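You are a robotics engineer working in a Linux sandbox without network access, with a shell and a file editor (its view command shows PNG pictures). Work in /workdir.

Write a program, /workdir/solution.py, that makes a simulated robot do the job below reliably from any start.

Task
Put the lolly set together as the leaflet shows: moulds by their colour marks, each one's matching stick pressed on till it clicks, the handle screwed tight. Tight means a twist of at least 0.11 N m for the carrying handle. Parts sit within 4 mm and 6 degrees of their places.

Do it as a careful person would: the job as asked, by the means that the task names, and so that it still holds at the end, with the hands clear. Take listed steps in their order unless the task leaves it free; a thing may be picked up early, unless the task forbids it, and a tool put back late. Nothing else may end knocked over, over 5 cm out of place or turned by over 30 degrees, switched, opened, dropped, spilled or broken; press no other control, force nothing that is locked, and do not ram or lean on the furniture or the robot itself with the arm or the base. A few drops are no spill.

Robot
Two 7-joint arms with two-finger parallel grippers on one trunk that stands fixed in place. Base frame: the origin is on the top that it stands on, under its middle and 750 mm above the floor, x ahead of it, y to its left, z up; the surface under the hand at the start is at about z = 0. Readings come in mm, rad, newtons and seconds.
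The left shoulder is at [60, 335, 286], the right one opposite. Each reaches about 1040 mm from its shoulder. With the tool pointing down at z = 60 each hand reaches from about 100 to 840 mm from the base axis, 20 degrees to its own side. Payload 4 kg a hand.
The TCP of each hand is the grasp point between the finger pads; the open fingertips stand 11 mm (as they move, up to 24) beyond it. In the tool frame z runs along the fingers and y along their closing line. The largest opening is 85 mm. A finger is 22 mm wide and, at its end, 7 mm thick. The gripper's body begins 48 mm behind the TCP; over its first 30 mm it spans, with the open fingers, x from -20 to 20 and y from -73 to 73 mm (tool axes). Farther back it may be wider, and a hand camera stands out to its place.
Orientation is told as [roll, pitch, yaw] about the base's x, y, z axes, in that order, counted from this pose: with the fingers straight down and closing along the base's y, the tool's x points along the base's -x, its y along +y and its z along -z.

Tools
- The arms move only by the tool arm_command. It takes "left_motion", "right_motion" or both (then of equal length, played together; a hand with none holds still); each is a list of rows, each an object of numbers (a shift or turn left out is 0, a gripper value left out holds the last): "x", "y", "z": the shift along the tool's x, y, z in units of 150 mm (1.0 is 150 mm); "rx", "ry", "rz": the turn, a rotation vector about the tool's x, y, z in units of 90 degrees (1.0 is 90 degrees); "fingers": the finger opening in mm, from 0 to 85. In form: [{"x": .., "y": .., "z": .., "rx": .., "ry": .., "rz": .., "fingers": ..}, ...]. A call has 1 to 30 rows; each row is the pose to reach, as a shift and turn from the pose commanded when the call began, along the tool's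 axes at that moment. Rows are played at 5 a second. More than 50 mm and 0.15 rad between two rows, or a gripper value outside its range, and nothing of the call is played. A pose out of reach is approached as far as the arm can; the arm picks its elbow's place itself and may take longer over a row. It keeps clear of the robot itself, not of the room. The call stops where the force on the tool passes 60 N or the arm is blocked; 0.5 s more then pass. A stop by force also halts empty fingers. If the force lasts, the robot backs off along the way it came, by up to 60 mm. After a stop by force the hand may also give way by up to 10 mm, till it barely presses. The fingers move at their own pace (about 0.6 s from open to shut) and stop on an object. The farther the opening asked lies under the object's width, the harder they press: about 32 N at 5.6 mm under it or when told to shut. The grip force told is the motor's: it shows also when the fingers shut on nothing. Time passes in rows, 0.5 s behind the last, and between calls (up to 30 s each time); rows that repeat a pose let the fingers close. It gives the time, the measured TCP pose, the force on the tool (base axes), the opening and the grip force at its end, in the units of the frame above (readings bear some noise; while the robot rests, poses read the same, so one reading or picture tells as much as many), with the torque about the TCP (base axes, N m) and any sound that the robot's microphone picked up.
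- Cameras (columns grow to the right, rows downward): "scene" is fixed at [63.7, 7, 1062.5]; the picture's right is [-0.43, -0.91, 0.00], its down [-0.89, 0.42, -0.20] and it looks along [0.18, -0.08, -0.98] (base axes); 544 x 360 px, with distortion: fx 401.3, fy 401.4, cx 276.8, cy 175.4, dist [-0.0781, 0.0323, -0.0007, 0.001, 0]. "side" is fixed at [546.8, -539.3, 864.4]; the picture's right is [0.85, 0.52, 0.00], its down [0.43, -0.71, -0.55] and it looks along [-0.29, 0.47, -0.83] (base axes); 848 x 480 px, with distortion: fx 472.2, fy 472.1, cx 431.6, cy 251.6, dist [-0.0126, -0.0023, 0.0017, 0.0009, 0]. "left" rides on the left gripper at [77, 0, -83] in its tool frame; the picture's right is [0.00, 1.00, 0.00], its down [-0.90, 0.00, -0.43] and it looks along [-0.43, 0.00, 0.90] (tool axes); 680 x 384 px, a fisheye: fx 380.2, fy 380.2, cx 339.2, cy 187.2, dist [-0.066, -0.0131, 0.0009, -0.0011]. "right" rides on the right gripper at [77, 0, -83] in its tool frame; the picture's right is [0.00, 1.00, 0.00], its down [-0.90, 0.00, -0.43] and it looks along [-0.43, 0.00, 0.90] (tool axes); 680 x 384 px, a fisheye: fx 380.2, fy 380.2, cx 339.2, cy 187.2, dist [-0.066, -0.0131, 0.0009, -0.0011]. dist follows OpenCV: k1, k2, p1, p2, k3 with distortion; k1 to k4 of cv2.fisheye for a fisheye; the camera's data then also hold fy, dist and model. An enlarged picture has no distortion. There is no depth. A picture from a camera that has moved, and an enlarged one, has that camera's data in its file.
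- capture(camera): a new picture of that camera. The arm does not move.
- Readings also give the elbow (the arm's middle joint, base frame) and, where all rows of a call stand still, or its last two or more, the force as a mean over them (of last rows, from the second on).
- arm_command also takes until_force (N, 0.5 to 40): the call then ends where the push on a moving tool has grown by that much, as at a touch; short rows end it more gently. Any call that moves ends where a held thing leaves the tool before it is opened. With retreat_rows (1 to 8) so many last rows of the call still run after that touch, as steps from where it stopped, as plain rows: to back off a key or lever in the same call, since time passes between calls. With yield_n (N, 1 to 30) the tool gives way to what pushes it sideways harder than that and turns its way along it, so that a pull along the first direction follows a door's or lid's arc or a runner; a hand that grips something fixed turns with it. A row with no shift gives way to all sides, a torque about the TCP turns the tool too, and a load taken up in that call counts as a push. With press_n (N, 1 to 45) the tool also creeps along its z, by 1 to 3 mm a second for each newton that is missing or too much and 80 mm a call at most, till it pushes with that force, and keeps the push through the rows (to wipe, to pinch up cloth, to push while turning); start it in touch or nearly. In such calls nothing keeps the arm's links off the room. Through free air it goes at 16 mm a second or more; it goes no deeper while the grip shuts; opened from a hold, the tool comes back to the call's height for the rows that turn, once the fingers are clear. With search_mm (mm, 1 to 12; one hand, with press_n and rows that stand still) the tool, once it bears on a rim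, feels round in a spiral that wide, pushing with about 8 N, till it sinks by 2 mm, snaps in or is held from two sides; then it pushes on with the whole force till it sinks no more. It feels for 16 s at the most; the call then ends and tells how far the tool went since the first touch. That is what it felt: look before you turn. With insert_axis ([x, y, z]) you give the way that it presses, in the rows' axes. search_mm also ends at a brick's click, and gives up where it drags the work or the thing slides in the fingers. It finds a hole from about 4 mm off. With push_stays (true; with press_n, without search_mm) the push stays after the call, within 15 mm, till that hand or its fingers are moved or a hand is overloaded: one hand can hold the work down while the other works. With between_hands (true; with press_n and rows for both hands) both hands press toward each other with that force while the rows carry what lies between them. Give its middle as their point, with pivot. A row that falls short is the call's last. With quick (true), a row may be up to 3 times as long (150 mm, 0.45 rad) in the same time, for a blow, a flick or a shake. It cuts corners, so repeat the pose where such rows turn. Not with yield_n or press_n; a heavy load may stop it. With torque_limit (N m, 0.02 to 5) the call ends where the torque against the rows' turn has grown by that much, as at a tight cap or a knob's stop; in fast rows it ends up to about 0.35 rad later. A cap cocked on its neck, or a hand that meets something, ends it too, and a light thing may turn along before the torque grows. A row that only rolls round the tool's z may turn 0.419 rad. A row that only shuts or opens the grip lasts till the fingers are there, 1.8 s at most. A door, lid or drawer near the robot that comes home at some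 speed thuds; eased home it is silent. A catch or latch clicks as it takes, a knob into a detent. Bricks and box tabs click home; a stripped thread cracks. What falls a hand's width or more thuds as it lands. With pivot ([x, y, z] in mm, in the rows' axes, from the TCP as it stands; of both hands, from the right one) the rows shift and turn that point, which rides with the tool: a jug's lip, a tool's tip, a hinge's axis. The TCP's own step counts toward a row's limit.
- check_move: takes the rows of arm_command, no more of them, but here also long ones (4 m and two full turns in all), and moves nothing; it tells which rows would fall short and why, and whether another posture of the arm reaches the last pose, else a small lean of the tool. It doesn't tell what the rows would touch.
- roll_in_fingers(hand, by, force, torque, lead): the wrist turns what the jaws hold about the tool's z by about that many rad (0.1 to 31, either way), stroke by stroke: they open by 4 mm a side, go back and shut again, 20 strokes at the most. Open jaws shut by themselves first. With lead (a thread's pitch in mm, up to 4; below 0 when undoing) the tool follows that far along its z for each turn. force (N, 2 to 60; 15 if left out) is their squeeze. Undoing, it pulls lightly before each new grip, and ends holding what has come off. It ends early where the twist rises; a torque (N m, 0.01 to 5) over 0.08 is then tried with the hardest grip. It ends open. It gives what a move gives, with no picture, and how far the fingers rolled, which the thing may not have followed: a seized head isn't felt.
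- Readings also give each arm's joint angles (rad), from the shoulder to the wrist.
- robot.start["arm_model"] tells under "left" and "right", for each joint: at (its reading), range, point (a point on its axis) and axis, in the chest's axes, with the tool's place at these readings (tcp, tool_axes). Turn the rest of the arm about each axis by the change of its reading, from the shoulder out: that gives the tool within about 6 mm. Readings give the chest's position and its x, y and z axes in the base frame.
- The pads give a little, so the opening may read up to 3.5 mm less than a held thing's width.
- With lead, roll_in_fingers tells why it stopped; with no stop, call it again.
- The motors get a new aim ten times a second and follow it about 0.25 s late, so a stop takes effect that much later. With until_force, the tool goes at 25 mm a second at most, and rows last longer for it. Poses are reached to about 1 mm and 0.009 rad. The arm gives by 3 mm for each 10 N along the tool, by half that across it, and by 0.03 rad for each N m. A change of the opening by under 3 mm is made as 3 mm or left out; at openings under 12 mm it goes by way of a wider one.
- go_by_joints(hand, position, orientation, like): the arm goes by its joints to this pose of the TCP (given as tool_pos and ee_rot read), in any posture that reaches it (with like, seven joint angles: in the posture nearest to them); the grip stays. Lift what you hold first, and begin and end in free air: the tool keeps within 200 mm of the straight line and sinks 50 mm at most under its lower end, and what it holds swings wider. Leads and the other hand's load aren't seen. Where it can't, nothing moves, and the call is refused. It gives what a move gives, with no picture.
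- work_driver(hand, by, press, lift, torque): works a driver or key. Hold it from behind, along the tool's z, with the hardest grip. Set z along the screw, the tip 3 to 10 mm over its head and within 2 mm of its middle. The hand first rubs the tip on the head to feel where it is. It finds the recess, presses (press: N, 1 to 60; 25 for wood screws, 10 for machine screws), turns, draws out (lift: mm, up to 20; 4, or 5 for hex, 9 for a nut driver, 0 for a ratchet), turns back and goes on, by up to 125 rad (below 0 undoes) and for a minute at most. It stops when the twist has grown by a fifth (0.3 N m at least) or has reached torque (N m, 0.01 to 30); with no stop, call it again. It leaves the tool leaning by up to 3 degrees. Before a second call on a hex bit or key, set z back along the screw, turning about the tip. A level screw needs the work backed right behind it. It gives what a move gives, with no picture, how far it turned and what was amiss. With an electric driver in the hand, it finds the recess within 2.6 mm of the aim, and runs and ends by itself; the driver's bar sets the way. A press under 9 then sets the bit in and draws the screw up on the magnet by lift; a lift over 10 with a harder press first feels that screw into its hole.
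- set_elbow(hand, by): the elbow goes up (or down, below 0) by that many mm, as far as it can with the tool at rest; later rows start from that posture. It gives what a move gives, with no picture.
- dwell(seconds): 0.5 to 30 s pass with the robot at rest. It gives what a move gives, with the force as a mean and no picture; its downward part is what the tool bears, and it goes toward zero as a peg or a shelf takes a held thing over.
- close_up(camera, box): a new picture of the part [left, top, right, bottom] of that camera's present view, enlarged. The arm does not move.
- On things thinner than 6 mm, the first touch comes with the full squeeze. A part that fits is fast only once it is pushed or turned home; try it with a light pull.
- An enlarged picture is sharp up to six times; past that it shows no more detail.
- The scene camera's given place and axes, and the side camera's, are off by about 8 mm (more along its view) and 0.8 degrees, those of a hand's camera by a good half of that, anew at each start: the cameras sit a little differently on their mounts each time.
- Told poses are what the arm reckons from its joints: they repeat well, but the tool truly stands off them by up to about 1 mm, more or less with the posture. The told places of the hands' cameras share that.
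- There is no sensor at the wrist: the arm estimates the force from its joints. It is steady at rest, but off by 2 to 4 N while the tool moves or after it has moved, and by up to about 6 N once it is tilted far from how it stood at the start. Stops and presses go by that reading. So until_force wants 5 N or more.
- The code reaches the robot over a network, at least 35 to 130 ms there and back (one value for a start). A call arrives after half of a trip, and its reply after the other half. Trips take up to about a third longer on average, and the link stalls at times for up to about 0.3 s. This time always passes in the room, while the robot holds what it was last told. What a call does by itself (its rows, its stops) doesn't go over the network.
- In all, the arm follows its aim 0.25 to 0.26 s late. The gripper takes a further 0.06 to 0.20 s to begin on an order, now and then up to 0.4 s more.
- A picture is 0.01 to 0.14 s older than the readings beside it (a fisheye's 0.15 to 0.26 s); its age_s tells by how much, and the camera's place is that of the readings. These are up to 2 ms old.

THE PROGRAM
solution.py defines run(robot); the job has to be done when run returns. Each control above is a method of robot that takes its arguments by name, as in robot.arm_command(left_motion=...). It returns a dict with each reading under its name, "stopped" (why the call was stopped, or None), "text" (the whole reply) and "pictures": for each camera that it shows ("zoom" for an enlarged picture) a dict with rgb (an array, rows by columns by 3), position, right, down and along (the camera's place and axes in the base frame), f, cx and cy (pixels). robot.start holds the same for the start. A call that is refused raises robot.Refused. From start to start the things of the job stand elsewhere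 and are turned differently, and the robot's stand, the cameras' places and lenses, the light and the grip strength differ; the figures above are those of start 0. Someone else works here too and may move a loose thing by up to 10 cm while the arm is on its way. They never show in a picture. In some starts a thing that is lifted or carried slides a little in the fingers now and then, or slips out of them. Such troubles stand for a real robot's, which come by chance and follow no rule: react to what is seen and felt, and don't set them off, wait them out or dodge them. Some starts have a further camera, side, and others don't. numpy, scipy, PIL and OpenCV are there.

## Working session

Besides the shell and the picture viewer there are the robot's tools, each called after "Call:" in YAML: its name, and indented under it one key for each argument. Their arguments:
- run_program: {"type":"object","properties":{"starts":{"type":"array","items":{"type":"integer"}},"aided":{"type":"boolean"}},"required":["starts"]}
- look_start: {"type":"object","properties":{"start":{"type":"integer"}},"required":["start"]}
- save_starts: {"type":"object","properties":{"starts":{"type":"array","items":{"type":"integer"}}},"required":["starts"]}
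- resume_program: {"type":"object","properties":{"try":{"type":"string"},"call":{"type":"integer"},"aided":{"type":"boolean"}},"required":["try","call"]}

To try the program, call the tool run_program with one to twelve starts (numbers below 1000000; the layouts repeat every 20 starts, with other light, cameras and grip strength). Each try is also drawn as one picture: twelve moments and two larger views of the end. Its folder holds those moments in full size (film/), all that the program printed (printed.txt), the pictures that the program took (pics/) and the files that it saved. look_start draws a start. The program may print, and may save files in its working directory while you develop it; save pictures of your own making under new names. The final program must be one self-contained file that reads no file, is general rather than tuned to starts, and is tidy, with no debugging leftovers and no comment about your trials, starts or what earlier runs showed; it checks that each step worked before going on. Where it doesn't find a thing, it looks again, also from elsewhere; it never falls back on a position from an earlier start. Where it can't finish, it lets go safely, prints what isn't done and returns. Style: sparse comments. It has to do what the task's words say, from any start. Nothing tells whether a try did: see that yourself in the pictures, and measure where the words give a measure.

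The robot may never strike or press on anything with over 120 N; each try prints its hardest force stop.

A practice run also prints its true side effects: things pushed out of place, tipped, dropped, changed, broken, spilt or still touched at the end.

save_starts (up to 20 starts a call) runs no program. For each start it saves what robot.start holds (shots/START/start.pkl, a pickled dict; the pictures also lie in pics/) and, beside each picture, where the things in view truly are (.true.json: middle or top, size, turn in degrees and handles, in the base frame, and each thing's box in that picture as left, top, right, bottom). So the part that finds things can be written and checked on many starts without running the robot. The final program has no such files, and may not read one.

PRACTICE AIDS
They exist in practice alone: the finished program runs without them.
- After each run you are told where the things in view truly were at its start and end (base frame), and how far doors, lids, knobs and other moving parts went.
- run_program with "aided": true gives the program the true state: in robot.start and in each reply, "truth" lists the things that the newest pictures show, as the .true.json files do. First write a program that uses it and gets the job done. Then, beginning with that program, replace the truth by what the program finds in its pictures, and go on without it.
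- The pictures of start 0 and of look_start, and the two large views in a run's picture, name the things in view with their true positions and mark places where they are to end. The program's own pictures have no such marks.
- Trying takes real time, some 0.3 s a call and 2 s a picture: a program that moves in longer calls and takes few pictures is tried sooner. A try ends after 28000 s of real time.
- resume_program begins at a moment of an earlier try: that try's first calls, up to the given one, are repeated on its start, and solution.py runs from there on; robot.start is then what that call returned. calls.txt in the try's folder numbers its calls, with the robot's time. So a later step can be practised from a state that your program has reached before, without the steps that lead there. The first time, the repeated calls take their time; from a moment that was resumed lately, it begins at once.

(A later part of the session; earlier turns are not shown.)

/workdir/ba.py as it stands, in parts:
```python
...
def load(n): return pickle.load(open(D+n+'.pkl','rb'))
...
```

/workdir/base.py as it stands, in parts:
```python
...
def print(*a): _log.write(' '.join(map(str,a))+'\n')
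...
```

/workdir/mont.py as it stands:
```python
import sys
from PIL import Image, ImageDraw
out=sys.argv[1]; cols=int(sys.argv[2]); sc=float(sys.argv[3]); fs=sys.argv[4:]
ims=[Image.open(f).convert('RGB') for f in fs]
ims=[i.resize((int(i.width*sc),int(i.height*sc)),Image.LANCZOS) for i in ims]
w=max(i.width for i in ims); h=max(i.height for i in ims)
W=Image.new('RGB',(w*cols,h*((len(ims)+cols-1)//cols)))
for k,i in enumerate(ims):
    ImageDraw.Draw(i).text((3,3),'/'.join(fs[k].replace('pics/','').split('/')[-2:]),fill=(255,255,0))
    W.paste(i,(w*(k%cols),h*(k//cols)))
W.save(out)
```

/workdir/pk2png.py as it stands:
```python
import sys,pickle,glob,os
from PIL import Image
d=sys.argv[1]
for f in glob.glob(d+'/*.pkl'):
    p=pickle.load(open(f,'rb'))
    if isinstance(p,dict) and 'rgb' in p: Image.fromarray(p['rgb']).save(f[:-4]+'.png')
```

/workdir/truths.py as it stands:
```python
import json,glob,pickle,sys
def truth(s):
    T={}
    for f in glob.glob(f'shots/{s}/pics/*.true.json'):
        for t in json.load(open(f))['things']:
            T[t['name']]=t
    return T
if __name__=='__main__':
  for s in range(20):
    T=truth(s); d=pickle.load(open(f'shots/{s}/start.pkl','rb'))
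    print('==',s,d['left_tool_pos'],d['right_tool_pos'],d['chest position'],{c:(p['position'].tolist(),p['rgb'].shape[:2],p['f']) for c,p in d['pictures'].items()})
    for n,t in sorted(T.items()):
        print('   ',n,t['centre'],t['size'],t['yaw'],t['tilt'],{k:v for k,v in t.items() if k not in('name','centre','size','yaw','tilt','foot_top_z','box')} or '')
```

Call:
run_program:
  starts: [0,1,6,8,9,11,13,14,15,18]
  aided: true

```text
start 0: the program ran to its end; ended at 66 s after 42 calls; force stops 0; side effects: none; picture: runs/005_start0/film.png
truly, at the start (base frame, mm): lolly stand middle [295.0, -62.0, 35.0], turned -90.0 degrees; red lolly mould middle [316.0, -367.0, 53.0], turned -89.0 degrees; orange lolly mould middle [395.0, -423.0, 53.0], turned -33.0 degrees; yellow lolly mould middle [385.0, 278.0, 53.0], turned -163.0 degrees; green lolly mould middle [374.0, 150.0, 53.0], turned 96.0 degrees; blue lolly mould middle [299.0, -210.0, 37.0], turned 1.0 degrees; purple lolly mould middle [321.0, 255.0, 53.0], turned -89.0 degrees; red lolly stick middle [229.0, 181.0, 75.0], turned -89.0 degrees; orange lolly stick middle [228.0, 253.0, 75.0], turned -89.0 degrees; yellow lolly stick middle [223.0, -369.0, 75.0], turned -89.0 degrees; green lolly stick middle [224.0, -441.0, 75.0], turned -89.0 degrees; blue lolly stick middle [227.0, 325.0, 75.0], turned -89.0 degrees; purple lolly stick middle [222.0, -297.0, 75.0], turned -89.0 degrees; carrying handle middle [428.0, -192.0, 15.0], turned 91.0 degrees; lid middle [550.0, 240.0, 201.0], turned -78.0 degrees; almond drink carton middle [550.0, 240.0, 102.0], turned -78.0 degrees
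truly, at the end (base frame, mm): lolly stand middle [295.0, -62.0, 35.0], turned -90.0 degrees; red lolly mould middle [316.0, -367.0, 53.0], turned -89.0 degrees; orange lolly mould middle [395.0, -423.0, 53.0], turned -33.0 degrees; yellow lolly mould middle [385.0, 278.0, 53.0], turned -163.0 degrees; green lolly mould middle [374.0, 150.0, 53.0], turned 96.0 degrees; blue lolly mould middle [299.0, -210.0, 37.0], turned 1.0 degrees; purple lolly mould middle [321.0, 255.0, 53.0], turned -89.0 degrees; red lolly stick middle [229.0, 181.0, 75.0], turned -89.0 degrees; orange lolly stick middle [228.0, 253.0, 75.0], turned -89.0 degrees; yellow lolly stick middle [223.0, -369.0, 75.0], turned -89.0 degrees; green lolly stick middle [224.0, -441.0, 75.0], turned -89.0 degrees; blue lolly stick middle [227.0, 325.0, 75.0], turned -89.0 degrees; purple lolly stick middle [222.0, -297.0, 75.0], turned -89.0 degrees; carrying handle middle [428.0, -192.0, 15.0], turned 91.0 degrees; lid middle [550.0, 240.0, 201.0], turned -78.0 degrees; almond drink carton middle [550.0, 240.0, 102.0], turned -78.0 degrees

start 1: the program ran to its end; ended at 69 s after 42 calls; force stops 0; side effects: none; picture: runs/005_start1/film.png
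truly, at the start (base frame, mm): lolly stand middle [243.0, -56.0, 35.0], turned -96.0 degrees; red lolly mould middle [263.0, -365.0, 53.0], turned -90.0 degrees; orange lolly mould middle [345.0, -560.0, 12.0], turned 171.0 degrees; yellow lolly mould middle [292.0, 391.0, 53.0], turned -132.0 degrees; green lolly mould middle [309.0, 111.0, 43.0], turned -104.0 degrees; blue lolly mould middle [293.0, -207.0, 38.0], turned 177.0 degrees; purple lolly mould middle [275.0, 279.0, 53.0], turned -87.0 degrees; red lolly stick middle [186.0, 202.0, 75.0], turned -87.0 degrees; orange lolly stick middle [182.0, 274.0, 75.0], turned -87.0 degrees; yellow lolly stick middle [170.0, -365.0, 75.0], turned -90.0 degrees; green lolly stick middle [170.0, -437.0, 75.0], turned -90.0 degrees; blue lolly stick middle [178.0, 346.0, 75.0], turned -87.0 degrees; purple lolly stick middle [170.0, -293.0, 75.0], turned -90.0 degrees; carrying handle middle [411.0, -292.0, 16.0], turned -60.0 degrees; lid middle [500.0, 240.0, 201.0], turned -78.0 degrees; almond drink carton middle [500.0, 240.0, 102.0], turned -78.0 degrees
truly, at the end (base frame, mm): lolly stand middle [243.0, -56.0, 35.0], turned -96.0 degrees; red lolly mould middle [263.0, -365.0, 53.0], turned -90.0 degrees; orange lolly mould middle [345.0, -560.0, 12.0], turned 171.0 degrees; yellow lolly mould middle [292.0, 391.0, 53.0], turned -132.0 degrees; green lolly mould middle [309.0, 111.0, 43.0], turned -104.0 degrees; blue lolly mould middle [293.0, -207.0, 38.0], turned 177.0 degrees; purple lolly mould middle [275.0, 279.0, 53.0], turned -87.0 degrees; red lolly stick middle [186.0, 202.0, 75.0], turned -87.0 degrees; orange lolly stick middle [182.0, 274.0, 75.0], turned -87.0 degrees; yellow lolly stick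 middle [170.0, -365.0, 75.0], turned -90.0 degrees; green lolly stick middle [170.0, -437.0, 75.0], turned -90.0 degrees; blue lolly stick middle [178.0, 346.0, 75.0], turned -87.0 degrees; purple lolly stick middle [170.0, -293.0, 75.0], turned -90.0 degrees; carrying handle middle [411.0, -292.0, 16.0], turned -60.0 degrees; lid middle [500.0, 240.0, 201.0], turned -78.0 degrees; lid middle [550.0, 380.0, 109.0], turned -82.0 degrees

start 6: the program ran to its end; ended at 70 s after 42 calls; force stops 0; side effects: none; picture: runs/005_start6/film.png
truly, at the start (base frame, mm): lolly stand middle [286.0, -116.0, 35.0], turned -76.0 degrees; red lolly mould middle [316.0, -428.0, 53.0], turned -90.0 degrees; orange lolly mould middle [284.0, -613.0, 14.0], turned 173.0 degrees; yellow lolly mould middle [319.0, 340.0, 53.0], turned -136.0 degrees; green lolly mould middle [273.0, 72.0, 43.0], turned -62.0 degrees; blue lolly mould middle [340.0, -364.0, 53.0], turned 102.0 degrees; purple lolly mould middle [325.0, 223.0, 53.0], turned -91.0 degrees; red lolly stick middle [230.0, 153.0, 75.0], turned -91.0 degrees; orange lolly stick middle [232.0, 225.0, 75.0], turned -91.0 degrees; yellow lolly stick middle [223.0, -427.0, 75.0], turned -90.0 degrees; green lolly stick middle [222.0, -499.0, 75.0], turned -90.0 degrees; blue lolly stick middle [233.0, 297.0, 75.0], turned -91.0 degrees; purple lolly stick middle [223.0, -355.0, 75.0], turned -90.0 degrees; carrying handle middle [538.0, -402.0, 11.0], turned -65.0 degrees; lid middle [550.0, 190.0, 201.0], turned -78.0 degrees; banana middle [570.0, -660.0, 25.0], turned -65.0 degrees
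truly, at the end (base frame, mm): lolly stand middle [286.0, -116.0, 35.0], turned -76.0 degrees; red lolly mould middle [316.0, -428.0, 53.0], turned -90.0 degrees; orange lolly mould middle [284.0, -613.0, 14.0], turned 173.0 degrees; yellow lolly mould middle [319.0, 340.0, 53.0], turned -136.0 degrees; green lolly mould middle [273.0, 72.0, 43.0], turned -62.0 degrees; blue lolly mould middle [340.0, -364.0, 53.0], turned 102.0 degrees; purple lolly mould middle [325.0, 223.0, 53.0], turned -91.0 degrees; red lolly stick middle [230.0, 153.0, 75.0], turned -91.0 degrees; orange lolly stick middle [232.0, 225.0, 75.0], turned -91.0 degrees; yellow lolly stick middle [223.0, -427.0, 75.0], turned -90.0 degrees; green lolly stick middle [222.0, -499.0, 75.0], turned -90.0 degrees; blue lolly stick middle [233.0, 297.0, 75.0], turned -91.0 degrees; purple lolly stick middle [223.0, -355.0, 75.0], turned -90.0 degrees; carrying handle middle [538.0, -402.0, 11.0], turned -65.0 degrees; lid middle [550.0, 190.0, 201.0], turned -78.0 degrees; lid middle [600.0, 330.0, 109.0], turned -82.0 degrees

start 8: the program ran to its end; ended at 73 s after 42 calls; force stops 0; side effects: none; picture: runs/005_start8/film.png
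truly, at the start (base frame, mm): lolly stand middle [297.0, -105.0, 35.0], turned -62.0 degrees; red lolly mould middle [309.0, -415.0, 53.0], turned -93.0 degrees; orange lolly mould middle [392.0, -618.0, 13.0], turned -175.0 degrees; yellow lolly mould middle [242.0, 389.0, 11.0], turned 0.0 degrees; green lolly mould middle [363.0, 174.0, 53.0], turned 57.0 degrees; blue lolly mould middle [332.0, -270.0, 43.0], turned 142.0 degrees; purple lolly mould middle [308.0, 211.0, 53.0], turned -90.0 degrees; red lolly stick middle [215.0, 139.0, 75.0], turned -90.0 degrees; orange lolly stick middle [215.0, 211.0, 75.0], turned -90.0 degrees; yellow lolly stick middle [216.0, -411.0, 75.0], turned -93.0 degrees; green lolly stick middle [213.0, -483.0, 75.0], turned -93.0 degrees; blue lolly stick middle [215.0, 283.0, 75.0], turned -90.0 degrees; purple lolly stick middle [220.0, -339.0, 75.0], turned -93.0 degrees; carrying handle middle [431.0, -361.0, 21.0], turned -92.0 degrees; lid middle [550.0, 190.0, 201.0], turned -78.0 degrees; almond drink carton middle [550.0, 190.0, 102.0], turned -78.0 degrees
truly, at the end (base frame, mm): lolly stand middle [297.0, -105.0, 35.0], turned -62.0 degrees; red lolly mould middle [309.0, -415.0, 53.0], turned -93.0 degrees; orange lolly mould middle [392.0, -618.0, 13.0], turned -175.0 degrees; yellow lolly mould middle [242.0, 389.0, 11.0], turned 0.0 degrees; green lolly mould middle [363.0, 174.0, 53.0], turned 57.0 degrees; blue lolly mould middle [332.0, -270.0, 43.0], turned 142.0 degrees; purple lolly mould middle [308.0, 211.0, 53.0], turned -90.0 degrees; red lolly stick middle [215.0, 139.0, 75.0], turned -90.0 degrees; orange lolly stick middle [215.0, 211.0, 75.0], turned -90.0 degrees; yellow lolly stick middle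 [216.0, -411.0, 75.0], turned -93.0 degrees; green lolly stick middle [213.0, -483.0, 75.0], turned -93.0 degrees; blue lolly stick middle [215.0, 283.0, 75.0], turned -90.0 degrees; purple lolly stick middle [220.0, -339.0, 75.0], turned -93.0 degrees; carrying handle middle [431.0, -361.0, 21.0], turned -92.0 degrees; lid middle [550.0, 190.0, 201.0], turned -78.0 degrees; lid middle [600.0, 330.0, 109.0], turned -82.0 degrees

start 9: the program ran to its end; ended at 69 s after 42 calls; force stops 0; side effects: none; picture: runs/005_start9/film.png
truly, at the start (base frame, mm): lolly stand middle [280.0, -12.0, 35.0], turned -76.0 degrees; red lolly mould middle [308.0, -333.0, 53.0], turned -93.0 degrees; orange lolly mould middle [357.0, -425.0, 53.0], turned -104.0 degrees; yellow lolly mould middle [276.0, 427.0, 53.0], turned -44.0 degrees; green lolly mould middle [369.0, 168.0, 43.0], turned -80.0 degrees; blue lolly mould middle [282.0, -228.0, 53.0], turned 97.0 degrees; purple lolly mould middle [308.0, 314.0, 53.0], turned -87.0 degrees; red lolly stick middle [218.0, 237.0, 75.0], turned -87.0 degrees; orange lolly stick middle [215.0, 309.0, 75.0], turned -87.0 degrees; yellow lolly stick middle [215.0, -329.0, 75.0], turned -93.0 degrees; green lolly stick middle [211.0, -401.0, 75.0], turned -93.0 degrees; blue lolly stick middle [211.0, 381.0, 75.0], turned -87.0 degrees; purple lolly stick middle [218.0, -257.0, 75.0], turned -93.0 degrees; carrying handle middle [414.0, -262.0, 21.0], turned 108.0 degrees; lid middle [550.0, 290.0, 201.0], turned -78.0 degrees; almond drink carton middle [550.0, 290.0, 102.0], turned -78.0 degrees
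truly, at the end (base frame, mm): lolly stand middle [280.0, -12.0, 35.0], turned -76.0 degrees; red lolly mould middle [308.0, -333.0, 53.0], turned -93.0 degrees; orange lolly mould middle [357.0, -425.0, 53.0], turned -104.0 degrees; yellow lolly mould middle [276.0, 427.0, 53.0], turned -44.0 degrees; green lolly mould middle [369.0, 168.0, 43.0], turned -80.0 degrees; blue lolly mould middle [282.0, -228.0, 53.0], turned 97.0 degrees; purple lolly mould middle [308.0, 314.0, 53.0], turned -87.0 degrees; red lolly stick middle [218.0, 237.0, 75.0], turned -87.0 degrees; orange lolly stick middle [215.0, 309.0, 75.0], turned -87.0 degrees; yellow lolly stick middle [215.0, -329.0, 75.0], turned -93.0 degrees; green lolly stick middle [211.0, -401.0, 75.0], turned -93.0 degrees; blue lolly stick middle [211.0, 381.0, 75.0], turned -87.0 degrees; purple lolly stick middle [218.0, -257.0, 75.0], turned -93.0 degrees; carrying handle middle [414.0, -262.0, 21.0], turned 108.0 degrees; lid middle [550.0, 290.0, 201.0], turned -78.0 degrees; almond drink carton middle [550.0, 290.0, 102.0], turned -78.0 degrees

start 11: the program ran to its end; ended at 68 s after 42 calls; force stops 0; side effects: none; picture: runs/005_start11/film.png
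truly, at the start (base frame, mm): lolly stand middle [274.0, -71.0, 35.0], turned -100.0 degrees; red lolly mould middle [313.0, -365.0, 53.0], turned -90.0 degrees; orange lolly mould middle [342.0, -481.0, 53.0], turned 0.0 degrees; yellow lolly mould middle [398.0, 453.0, 18.0], turned -165.0 degrees; green lolly mould middle [368.0, 249.0, 53.0], turned -154.0 degrees; blue lolly mould middle [339.0, -186.0, 20.0], turned 76.0 degrees; purple lolly mould middle [317.0, 271.0, 53.0], turned -87.0 degrees; red lolly stick middle [227.0, 195.0, 75.0], turned -87.0 degrees; orange lolly stick middle [224.0, 267.0, 75.0], turned -87.0 degrees; yellow lolly stick middle [220.0, -365.0, 75.0], turned -90.0 degrees; green lolly stick middle [220.0, -437.0, 75.0], turned -90.0 degrees; blue lolly stick middle [221.0, 339.0, 75.0], turned -87.0 degrees; purple lolly stick middle [220.0, -293.0, 75.0], turned -90.0 degrees; carrying handle middle [433.0, -219.0, 16.0], turned 52.0 degrees; lid middle [550.0, 240.0, 201.0], turned -78.0 degrees; almond drink carton middle [550.0, 240.0, 102.0], turned -78.0 degrees
truly, at the end (base frame, mm): lolly stand middle [274.0, -71.0, 35.0], turned -100.0 degrees; red lolly mould middle [313.0, -365.0, 53.0], turned -90.0 degrees; orange lolly mould middle [342.0, -481.0, 53.0], turned 0.0 degrees; yellow lolly mould middle [398.0, 453.0, 18.0], turned -165.0 degrees; green lolly mould middle [368.0, 249.0, 53.0], turned -154.0 degrees; blue lolly mould middle [339.0, -186.0, 20.0], turned 76.0 degrees; purple lolly mould middle [317.0, 271.0, 53.0], turned -87.0 degrees; red lolly stick middle [227.0, 195.0, 75.0], turned -87.0 degrees; orange lolly stick middle [224.0, 267.0, 75.0], turned -87.0 degrees; yellow lolly stick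 middle [220.0, -365.0, 75.0], turned -90.0 degrees; green lolly stick middle [220.0, -437.0, 75.0], turned -90.0 degrees; blue lolly stick middle [221.0, 339.0, 75.0], turned -87.0 degrees; purple lolly stick middle [220.0, -293.0, 75.0], turned -90.0 degrees; carrying handle middle [433.0, -219.0, 16.0], turned 52.0 degrees; lid middle [550.0, 240.0, 201.0], turned -78.0 degrees; almond drink carton middle [550.0, 240.0, 102.0], turned -78.0 degrees

start 13: the program ran to its end; ended at 70 s after 42 calls; force stops 0; side effects: none; picture: runs/005_start13/film.png
truly, at the start (base frame, mm): lolly stand middle [285.0, -19.0, 35.0], turned -89.0 degrees; red lolly mould middle [307.0, -330.0, 53.0], turned -84.0 degrees; orange lolly mould middle [345.0, -417.0, 53.0], turned 109.0 degrees; yellow lolly mould middle [282.0, 352.0, 53.0], turned 92.0 degrees; green lolly mould middle [266.0, 138.0, 11.0], turned 3.0 degrees; blue lolly mould middle [337.0, -226.0, 53.0], turned -174.0 degrees; purple lolly mould middle [320.0, 305.0, 53.0], turned -93.0 degrees; red lolly stick middle [223.0, 238.0, 75.0], turned -93.0 degrees; orange lolly stick middle [227.0, 310.0, 75.0], turned -93.0 degrees; yellow lolly stick middle [215.0, -340.0, 75.0], turned -84.0 degrees; green lolly stick middle [222.0, -411.0, 75.0], turned -84.0 degrees; blue lolly stick middle [231.0, 382.0, 75.0], turned -93.0 degrees; purple lolly stick middle [207.0, -268.0, 75.0], turned -84.0 degrees; carrying handle middle [421.0, -111.0, 11.0], turned 129.0 degrees; lid middle [550.0, 290.0, 201.0], turned -78.0 degrees; almond drink carton middle [550.0, 290.0, 102.0], turned -78.0 degrees
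truly, at the end (base frame, mm): lolly stand middle [285.0, -19.0, 35.0], turned -89.0 degrees; red lolly mould middle [307.0, -330.0, 53.0], turned -84.0 degrees; orange lolly mould middle [345.0, -417.0, 53.0], turned 109.0 degrees; yellow lolly mould middle [282.0, 352.0, 53.0], turned 92.0 degrees; green lolly mould middle [266.0, 138.0, 11.0], turned 3.0 degrees; blue lolly mould middle [337.0, -226.0, 53.0], turned -174.0 degrees; purple lolly mould middle [320.0, 305.0, 53.0], turned -93.0 degrees; red lolly stick middle [223.0, 238.0, 75.0], turned -93.0 degrees; orange lolly stick middle [227.0, 310.0, 75.0], turned -93.0 degrees; yellow lolly stick middle [215.0, -340.0, 75.0], turned -84.0 degrees; green lolly stick middle [222.0, -411.0, 75.0], turned -84.0 degrees; blue lolly stick middle [231.0, 382.0, 75.0], turned -93.0 degrees; purple lolly stick middle [207.0, -268.0, 75.0], turned -84.0 degrees; carrying handle middle [421.0, -111.0, 11.0], turned 129.0 degrees; lid middle [550.0, 290.0, 201.0], turned -78.0 degrees; almond drink carton middle [550.0, 290.0, 102.0], turned -78.0 degrees

start 14: the program ran to its end; ended at 69 s after 42 calls; force stops 0; side effects: none; picture: runs/005_start14/film.png
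truly, at the start (base frame, mm): lolly stand middle [313.0, 5.0, 35.0], turned -92.0 degrees; red lolly mould middle [313.0, -315.0, 53.0], turned -90.0 degrees; orange lolly mould middle [281.0, -397.0, 53.0], turned -26.0 degrees; yellow lolly mould middle [420.0, 399.0, 53.0], turned -110.0 degrees; green lolly mould middle [311.0, 173.0, 43.0], turned -130.0 degrees; blue lolly mould middle [270.0, -159.0, 43.0], turned -122.0 degrees; purple lolly mould middle [321.0, 323.0, 53.0], turned -88.0 degrees; red lolly stick middle [231.0, 248.0, 75.0], turned -88.0 degrees; orange lolly stick middle [228.0, 320.0, 75.0], turned -88.0 degrees; yellow lolly stick middle [220.0, -315.0, 75.0], turned -90.0 degrees; green lolly stick middle [220.0, -387.0, 75.0], turned -90.0 degrees; blue lolly stick middle [225.0, 392.0, 75.0], turned -88.0 degrees; purple lolly stick middle [220.0, -243.0, 75.0], turned -90.0 degrees; carrying handle middle [360.0, -216.0, 21.0], turned -177.0 degrees; lid middle [550.0, 290.0, 201.0], turned -78.0 degrees; almond drink carton middle [550.0, 290.0, 102.0], turned -78.0 degrees
truly, at the end (base frame, mm): lolly stand middle [313.0, 5.0, 35.0], turned -92.0 degrees; red lolly mould middle [313.0, -315.0, 53.0], turned -90.0 degrees; orange lolly mould middle [281.0, -397.0, 53.0], turned -26.0 degrees; yellow lolly mould middle [420.0, 399.0, 53.0], turned -110.0 degrees; green lolly mould middle [311.0, 173.0, 43.0], turned -130.0 degrees; blue lolly mould middle [270.0, -159.0, 43.0], turned -122.0 degrees; purple lolly mould middle [321.0, 323.0, 53.0], turned -88.0 degrees; red lolly stick middle [231.0, 248.0, 75.0], turned -88.0 degrees; orange lolly stick middle [228.0, 320.0, 75.0], turned -88.0 degrees; yellow lolly stick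 middle [220.0, -315.0, 75.0], turned -90.0 degrees; green lolly stick middle [220.0, -387.0, 75.0], turned -90.0 degrees; blue lolly stick middle [225.0, 392.0, 75.0], turned -88.0 degrees; purple lolly stick middle [220.0, -243.0, 75.0], turned -90.0 degrees; carrying handle middle [360.0, -216.0, 21.0], turned -177.0 degrees; lid middle [550.0, 290.0, 201.0], turned -78.0 degrees; almond drink carton middle [550.0, 290.0, 102.0], turned -78.0 degrees

start 15: the program ran to its end; ended at 72 s after 42 calls; force stops 0; side effects: none; picture: runs/005_start15/film.png
truly, at the start (base frame, mm): lolly stand middle [299.0, 1.0, 35.0], turned -103.0 degrees; red lolly mould middle [313.0, -315.0, 53.0], turned -90.0 degrees; orange lolly mould middle [407.0, -503.0, 11.0], turned 5.0 degrees; yellow lolly mould middle [396.0, 375.0, 53.0], turned -134.0 degrees; green lolly mould middle [315.0, 150.0, 11.0], turned -112.0 degrees; blue lolly mould middle [403.0, -192.0, 53.0], turned -1.0 degrees; purple lolly mould middle [317.0, 311.0, 53.0], turned -101.0 degrees; red lolly stick middle [212.0, 257.0, 75.0], turned -101.0 degrees; orange lolly stick middle [225.0, 328.0, 75.0], turned -101.0 degrees; yellow lolly stick middle [220.0, -315.0, 75.0], turned -90.0 degrees; green lolly stick middle [220.0, -387.0, 75.0], turned -90.0 degrees; blue lolly stick middle [238.0, 398.0, 75.0], turned -101.0 degrees; purple lolly stick middle [220.0, -243.0, 75.0], turned -90.0 degrees; carrying handle middle [460.0, -242.0, 17.0], turned 32.0 degrees; lid middle [550.0, 290.0, 201.0], turned -78.0 degrees; almond drink carton middle [550.0, 290.0, 102.0], turned -78.0 degrees
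truly, at the end (base frame, mm): lolly stand middle [299.0, 1.0, 35.0], turned -103.0 degrees; red lolly mould middle [313.0, -315.0, 53.0], turned -90.0 degrees; orange lolly mould middle [407.0, -503.0, 11.0], turned 5.0 degrees; yellow lolly mould middle [396.0, 375.0, 53.0], turned -134.0 degrees; green lolly mould middle [315.0, 150.0, 11.0], turned -112.0 degrees; blue lolly mould middle [403.0, -192.0, 53.0], turned -1.0 degrees; purple lolly mould middle [317.0, 311.0, 53.0], turned -101.0 degrees; red lolly stick middle [212.0, 257.0, 75.0], turned -101.0 degrees; orange lolly stick middle [225.0, 328.0, 75.0], turned -101.0 degrees; yellow lolly stick middle [220.0, -315.0, 75.0], turned -90.0 degrees; green lolly stick middle [220.0, -387.0, 75.0], turned -90.0 degrees; blue lolly stick middle [238.0, 398.0, 75.0], turned -101.0 degrees; purple lolly stick middle [220.0, -243.0, 75.0], turned -90.0 degrees; carrying handle middle [460.0, -242.0, 17.0], turned 32.0 degrees; lid middle [550.0, 290.0, 201.0], turned -78.0 degrees; almond drink carton middle [550.0, 290.0, 102.0], turned -78.0 degrees

start 18: the program ran to its end; ended at 67 s after 42 calls; force stops 0; side effects: none; picture: runs/005_start18/film.png
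truly, at the start (base frame, mm): lolly stand middle [280.0, -31.0, 35.0], turned -95.0 degrees; red lolly mould middle [315.0, -374.0, 53.0], turned -93.0 degrees; orange lolly mould middle [389.0, -469.0, 53.0], turned -154.0 degrees; yellow lolly mould middle [330.0, 424.0, 21.0], turned 179.0 degrees; green lolly mould middle [338.0, 148.0, 53.0], turned -112.0 degrees; blue lolly mould middle [328.0, -231.0, 43.0], turned -74.0 degrees; purple lolly mould middle [314.0, 247.0, 53.0], turned -93.0 degrees; red lolly stick middle [218.0, 180.0, 75.0], turned -93.0 degrees; orange lolly stick middle [222.0, 252.0, 75.0], turned -93.0 degrees; yellow lolly stick middle [222.0, -370.0, 75.0], turned -93.0 degrees; green lolly stick middle [219.0, -442.0, 75.0], turned -93.0 degrees; blue lolly stick middle [225.0, 324.0, 75.0], turned -93.0 degrees; purple lolly stick middle [226.0, -298.0, 75.0], turned -93.0 degrees; carrying handle middle [460.0, -310.0, 16.0], turned 22.0 degrees; lid middle [550.0, 240.0, 201.0], turned -78.0 degrees; almond drink carton middle [550.0, 240.0, 102.0], turned -78.0 degrees
truly, at the end (base frame, mm): lolly stand middle [280.0, -31.0, 35.0], turned -95.0 degrees; red lolly mould middle [315.0, -374.0, 53.0], turned -93.0 degrees; orange lolly mould middle [389.0, -469.0, 53.0], turned -154.0 degrees; yellow lolly mould middle [330.0, 424.0, 21.0], turned 179.0 degrees; green lolly mould middle [338.0, 148.0, 53.0], turned -112.0 degrees; blue lolly mould middle [328.0, -231.0, 43.0], turned -74.0 degrees; purple lolly mould middle [314.0, 247.0, 53.0], turned -93.0 degrees; red lolly stick middle [218.0, 180.0, 75.0], turned -93.0 degrees; orange lolly stick middle [222.0, 252.0, 75.0], turned -93.0 degrees; yellow lolly stick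 middle [222.0, -370.0, 75.0], turned -93.0 degrees; green lolly stick middle [219.0, -442.0, 75.0], turned -93.0 degrees; blue lolly stick middle [225.0, 324.0, 75.0], turned -93.0 degrees; purple lolly stick middle [226.0, -298.0, 75.0], turned -93.0 degrees; carrying handle middle [460.0, -310.0, 16.0], turned 22.0 degrees; lid middle [550.0, 240.0, 201.0], turned -78.0 degrees; almond drink carton middle [550.0, 240.0, 102.0], turned -78.0 degrees
```

```bash
cd /workdir; ls runs; du -sh runs
```

```text
002_start0
003_start0
004_start0
005_start0
005_start1
005_start11
005_start13
005_start14
005_start15
005_start18
005_start6
005_start8
005_start9
522M	runs
```

```bash
cd /workdir
for s in 8 11 18 14 6 15; do python3 pk2png.py runs/005_start$s; done; R=runs/005_start; python3 mont.py pics/m.png 3 0.8 ${R}8/vl3.png ${R}11/vr1.png ${R}18/vl3.png ${R}14/vr2.png ${R}6/vr3.png ${R}15/vr1.png
```

```text
(no output)
```

View /workdir/pics/m.png

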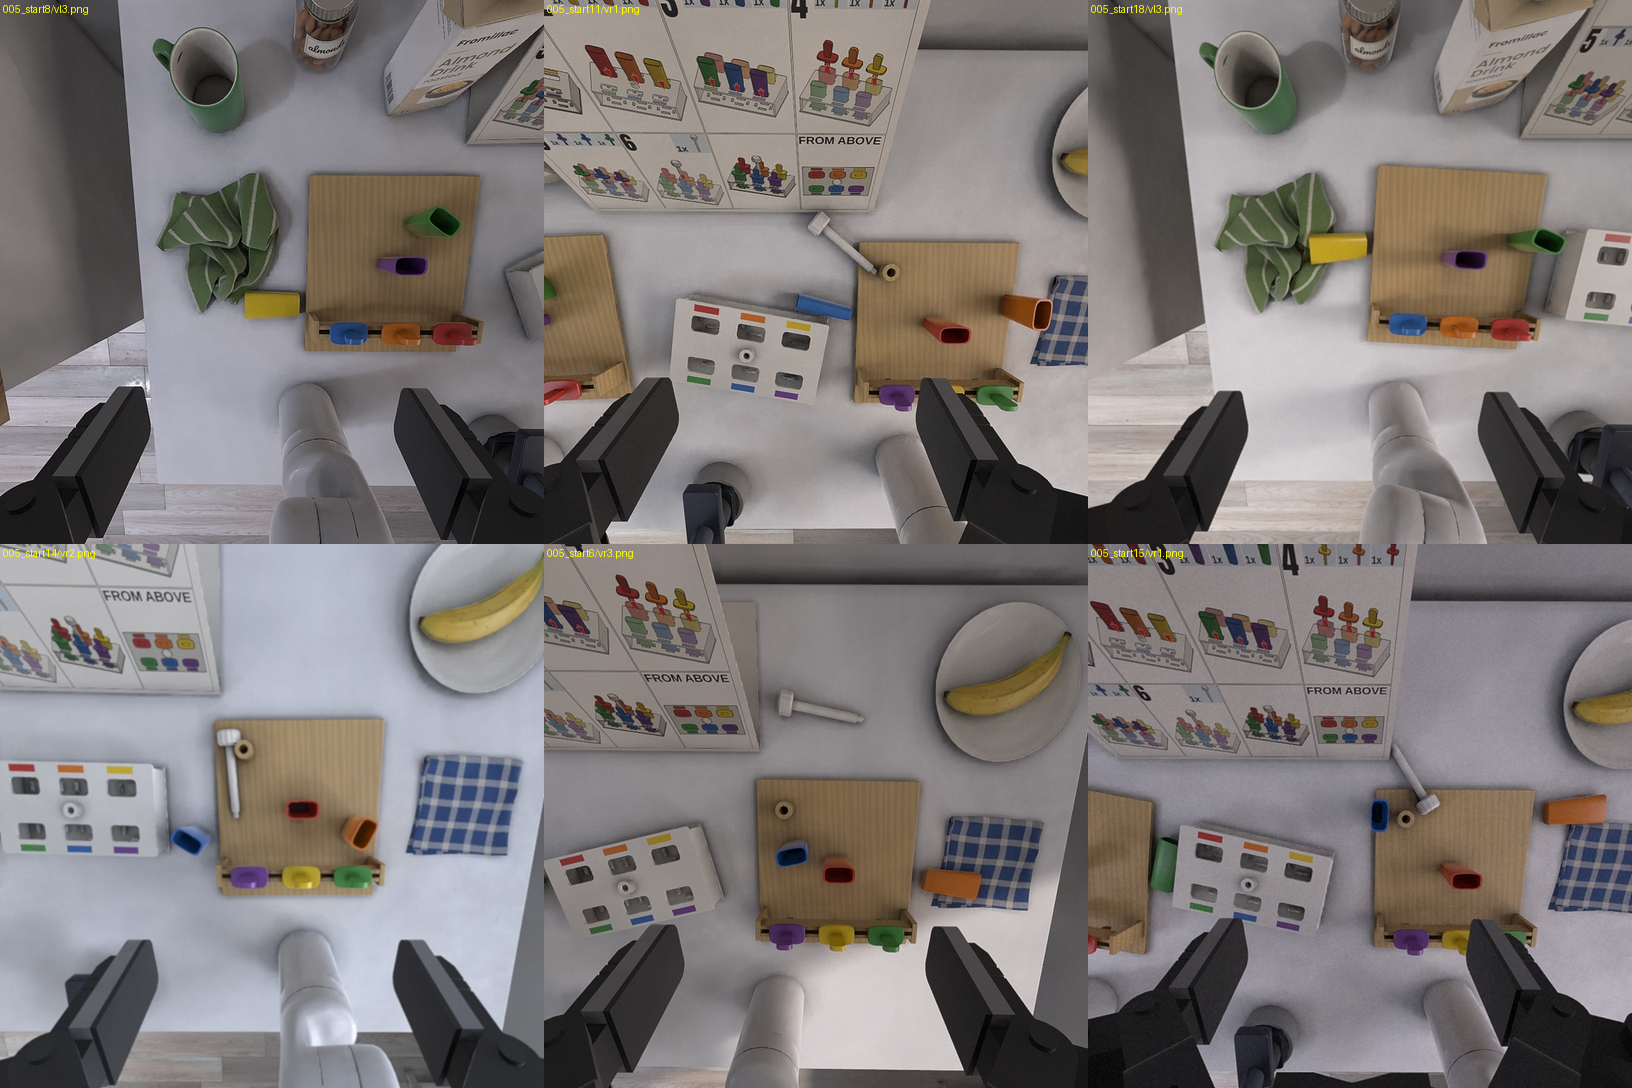

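```bash
cd /workdir; cat > cstat.py <<'E'
import numpy as np, cv2, pickle, glob
from truths import truth
from PIL import Image
H=np.zeros((180,256)); rows=[]
for s in [0,1,6,8,9,11,13,14,15,18]:
  row=[]
  for h in 'lr':
    H=np.zeros((128,360))
    for f in sorted(glob.glob(f'runs/005_start{s}/v{h}*.pkl')):
        p=pickle.load(open(f,'rb')); im=cv2.GaussianBlur(p['rgb'].astype('f4'),(0,0),0.7)
        mx,mn=im.max(2),im.min(2); g=(mx-mn<0.25*mx)&(mx>90)&(mx<245)
        w=np.median(im[g]/im[g].mean(1,keepdims=True),0)
        hsv=cv2.cvtColor((im/w/255).astype('f4'),cv2.COLOR_RGB2HSV)
        k=(hsv[...,2]>0.1)&(hsv[...,1]>0.2)
        H+=np.histogram2d(hsv[...,1][k],(hsv[...,0][k]+30)%360,bins=(128,360),range=((0,1),(0,360)))[0]
    print(s,h,w.round(2),p['f'],p['cx'],p['cy'])
    I=cv2.applyColorMap(np.clip(np.log1p(H)*32,0,255).astype('u1')[::-1],cv2.COLORMAP_INFERNO)[...,::-1].copy()
    I=np.hstack([cv2.resize(I[:,:100],(500,128),interpolation=0),I[:,100:]])
    for hh in (0,20,40,60): I[::4,(hh+30)*5]=(0,255,255)
    for hh in (100,150,200,250,300): I[::4,400+hh+30]=(0,255,255)
    for ss in (.4,.6,.8): I[int(128*(1-ss)),::6]=(0,255,255)
    row.append(I[:108])
  rows.append(np.hstack(row))
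Image.fromarray(np.vstack(rows)).save('pics/m.png')
E
python3 cstat.py
```

```text
0 l [1.02 1.   0.98] 407.9 340.3 410.1
0 r [1.06 1.   0.94] 407.9 340.3 410.1
1 l [0.99 0.98 1.03] 407.9 340.3 410.1
1 r [0.97 0.99 1.04] 407.9 340.3 410.1
6 l [1.   0.98 1.02] 407.9 340.3 410.1
6 r [1.02 0.99 0.99] 407.9 340.3 410.1
8 l [0.99 0.98 1.03] 407.9 340.3 410.1
8 r [1.02 0.99 0.99] 407.9 340.3 410.1
9 l [1.01 1.   0.98] 407.9 340.3 410.1
9 r [1.04 1.   0.96] 407.9 340.3 410.1
11 l [1.01 0.99 0.99] 407.9 340.3 410.1
11 r [1.03 0.99 0.98] 407.9 340.3 410.1
13 l [0.99 0.99 1.02] 407.9 340.3 410.1
13 r [1.08 1.   0.93] 407.9 340.3 410.1
14 l [0.99 0.99 1.01] 407.9 340.3 410.1
14 r [0.96 0.99 1.05] 407.9 340.3 410.1
15 l [0.95 0.97 1.07] 407.9 340.3 410.1
15 r [1.   0.97 1.03] 407.9 340.3 410.1
18 l [1.02 0.99 0.99] 407.9 340.3 410.1
18 r [0.99 0.99 1.02] 407.9 340.3 410.1
```

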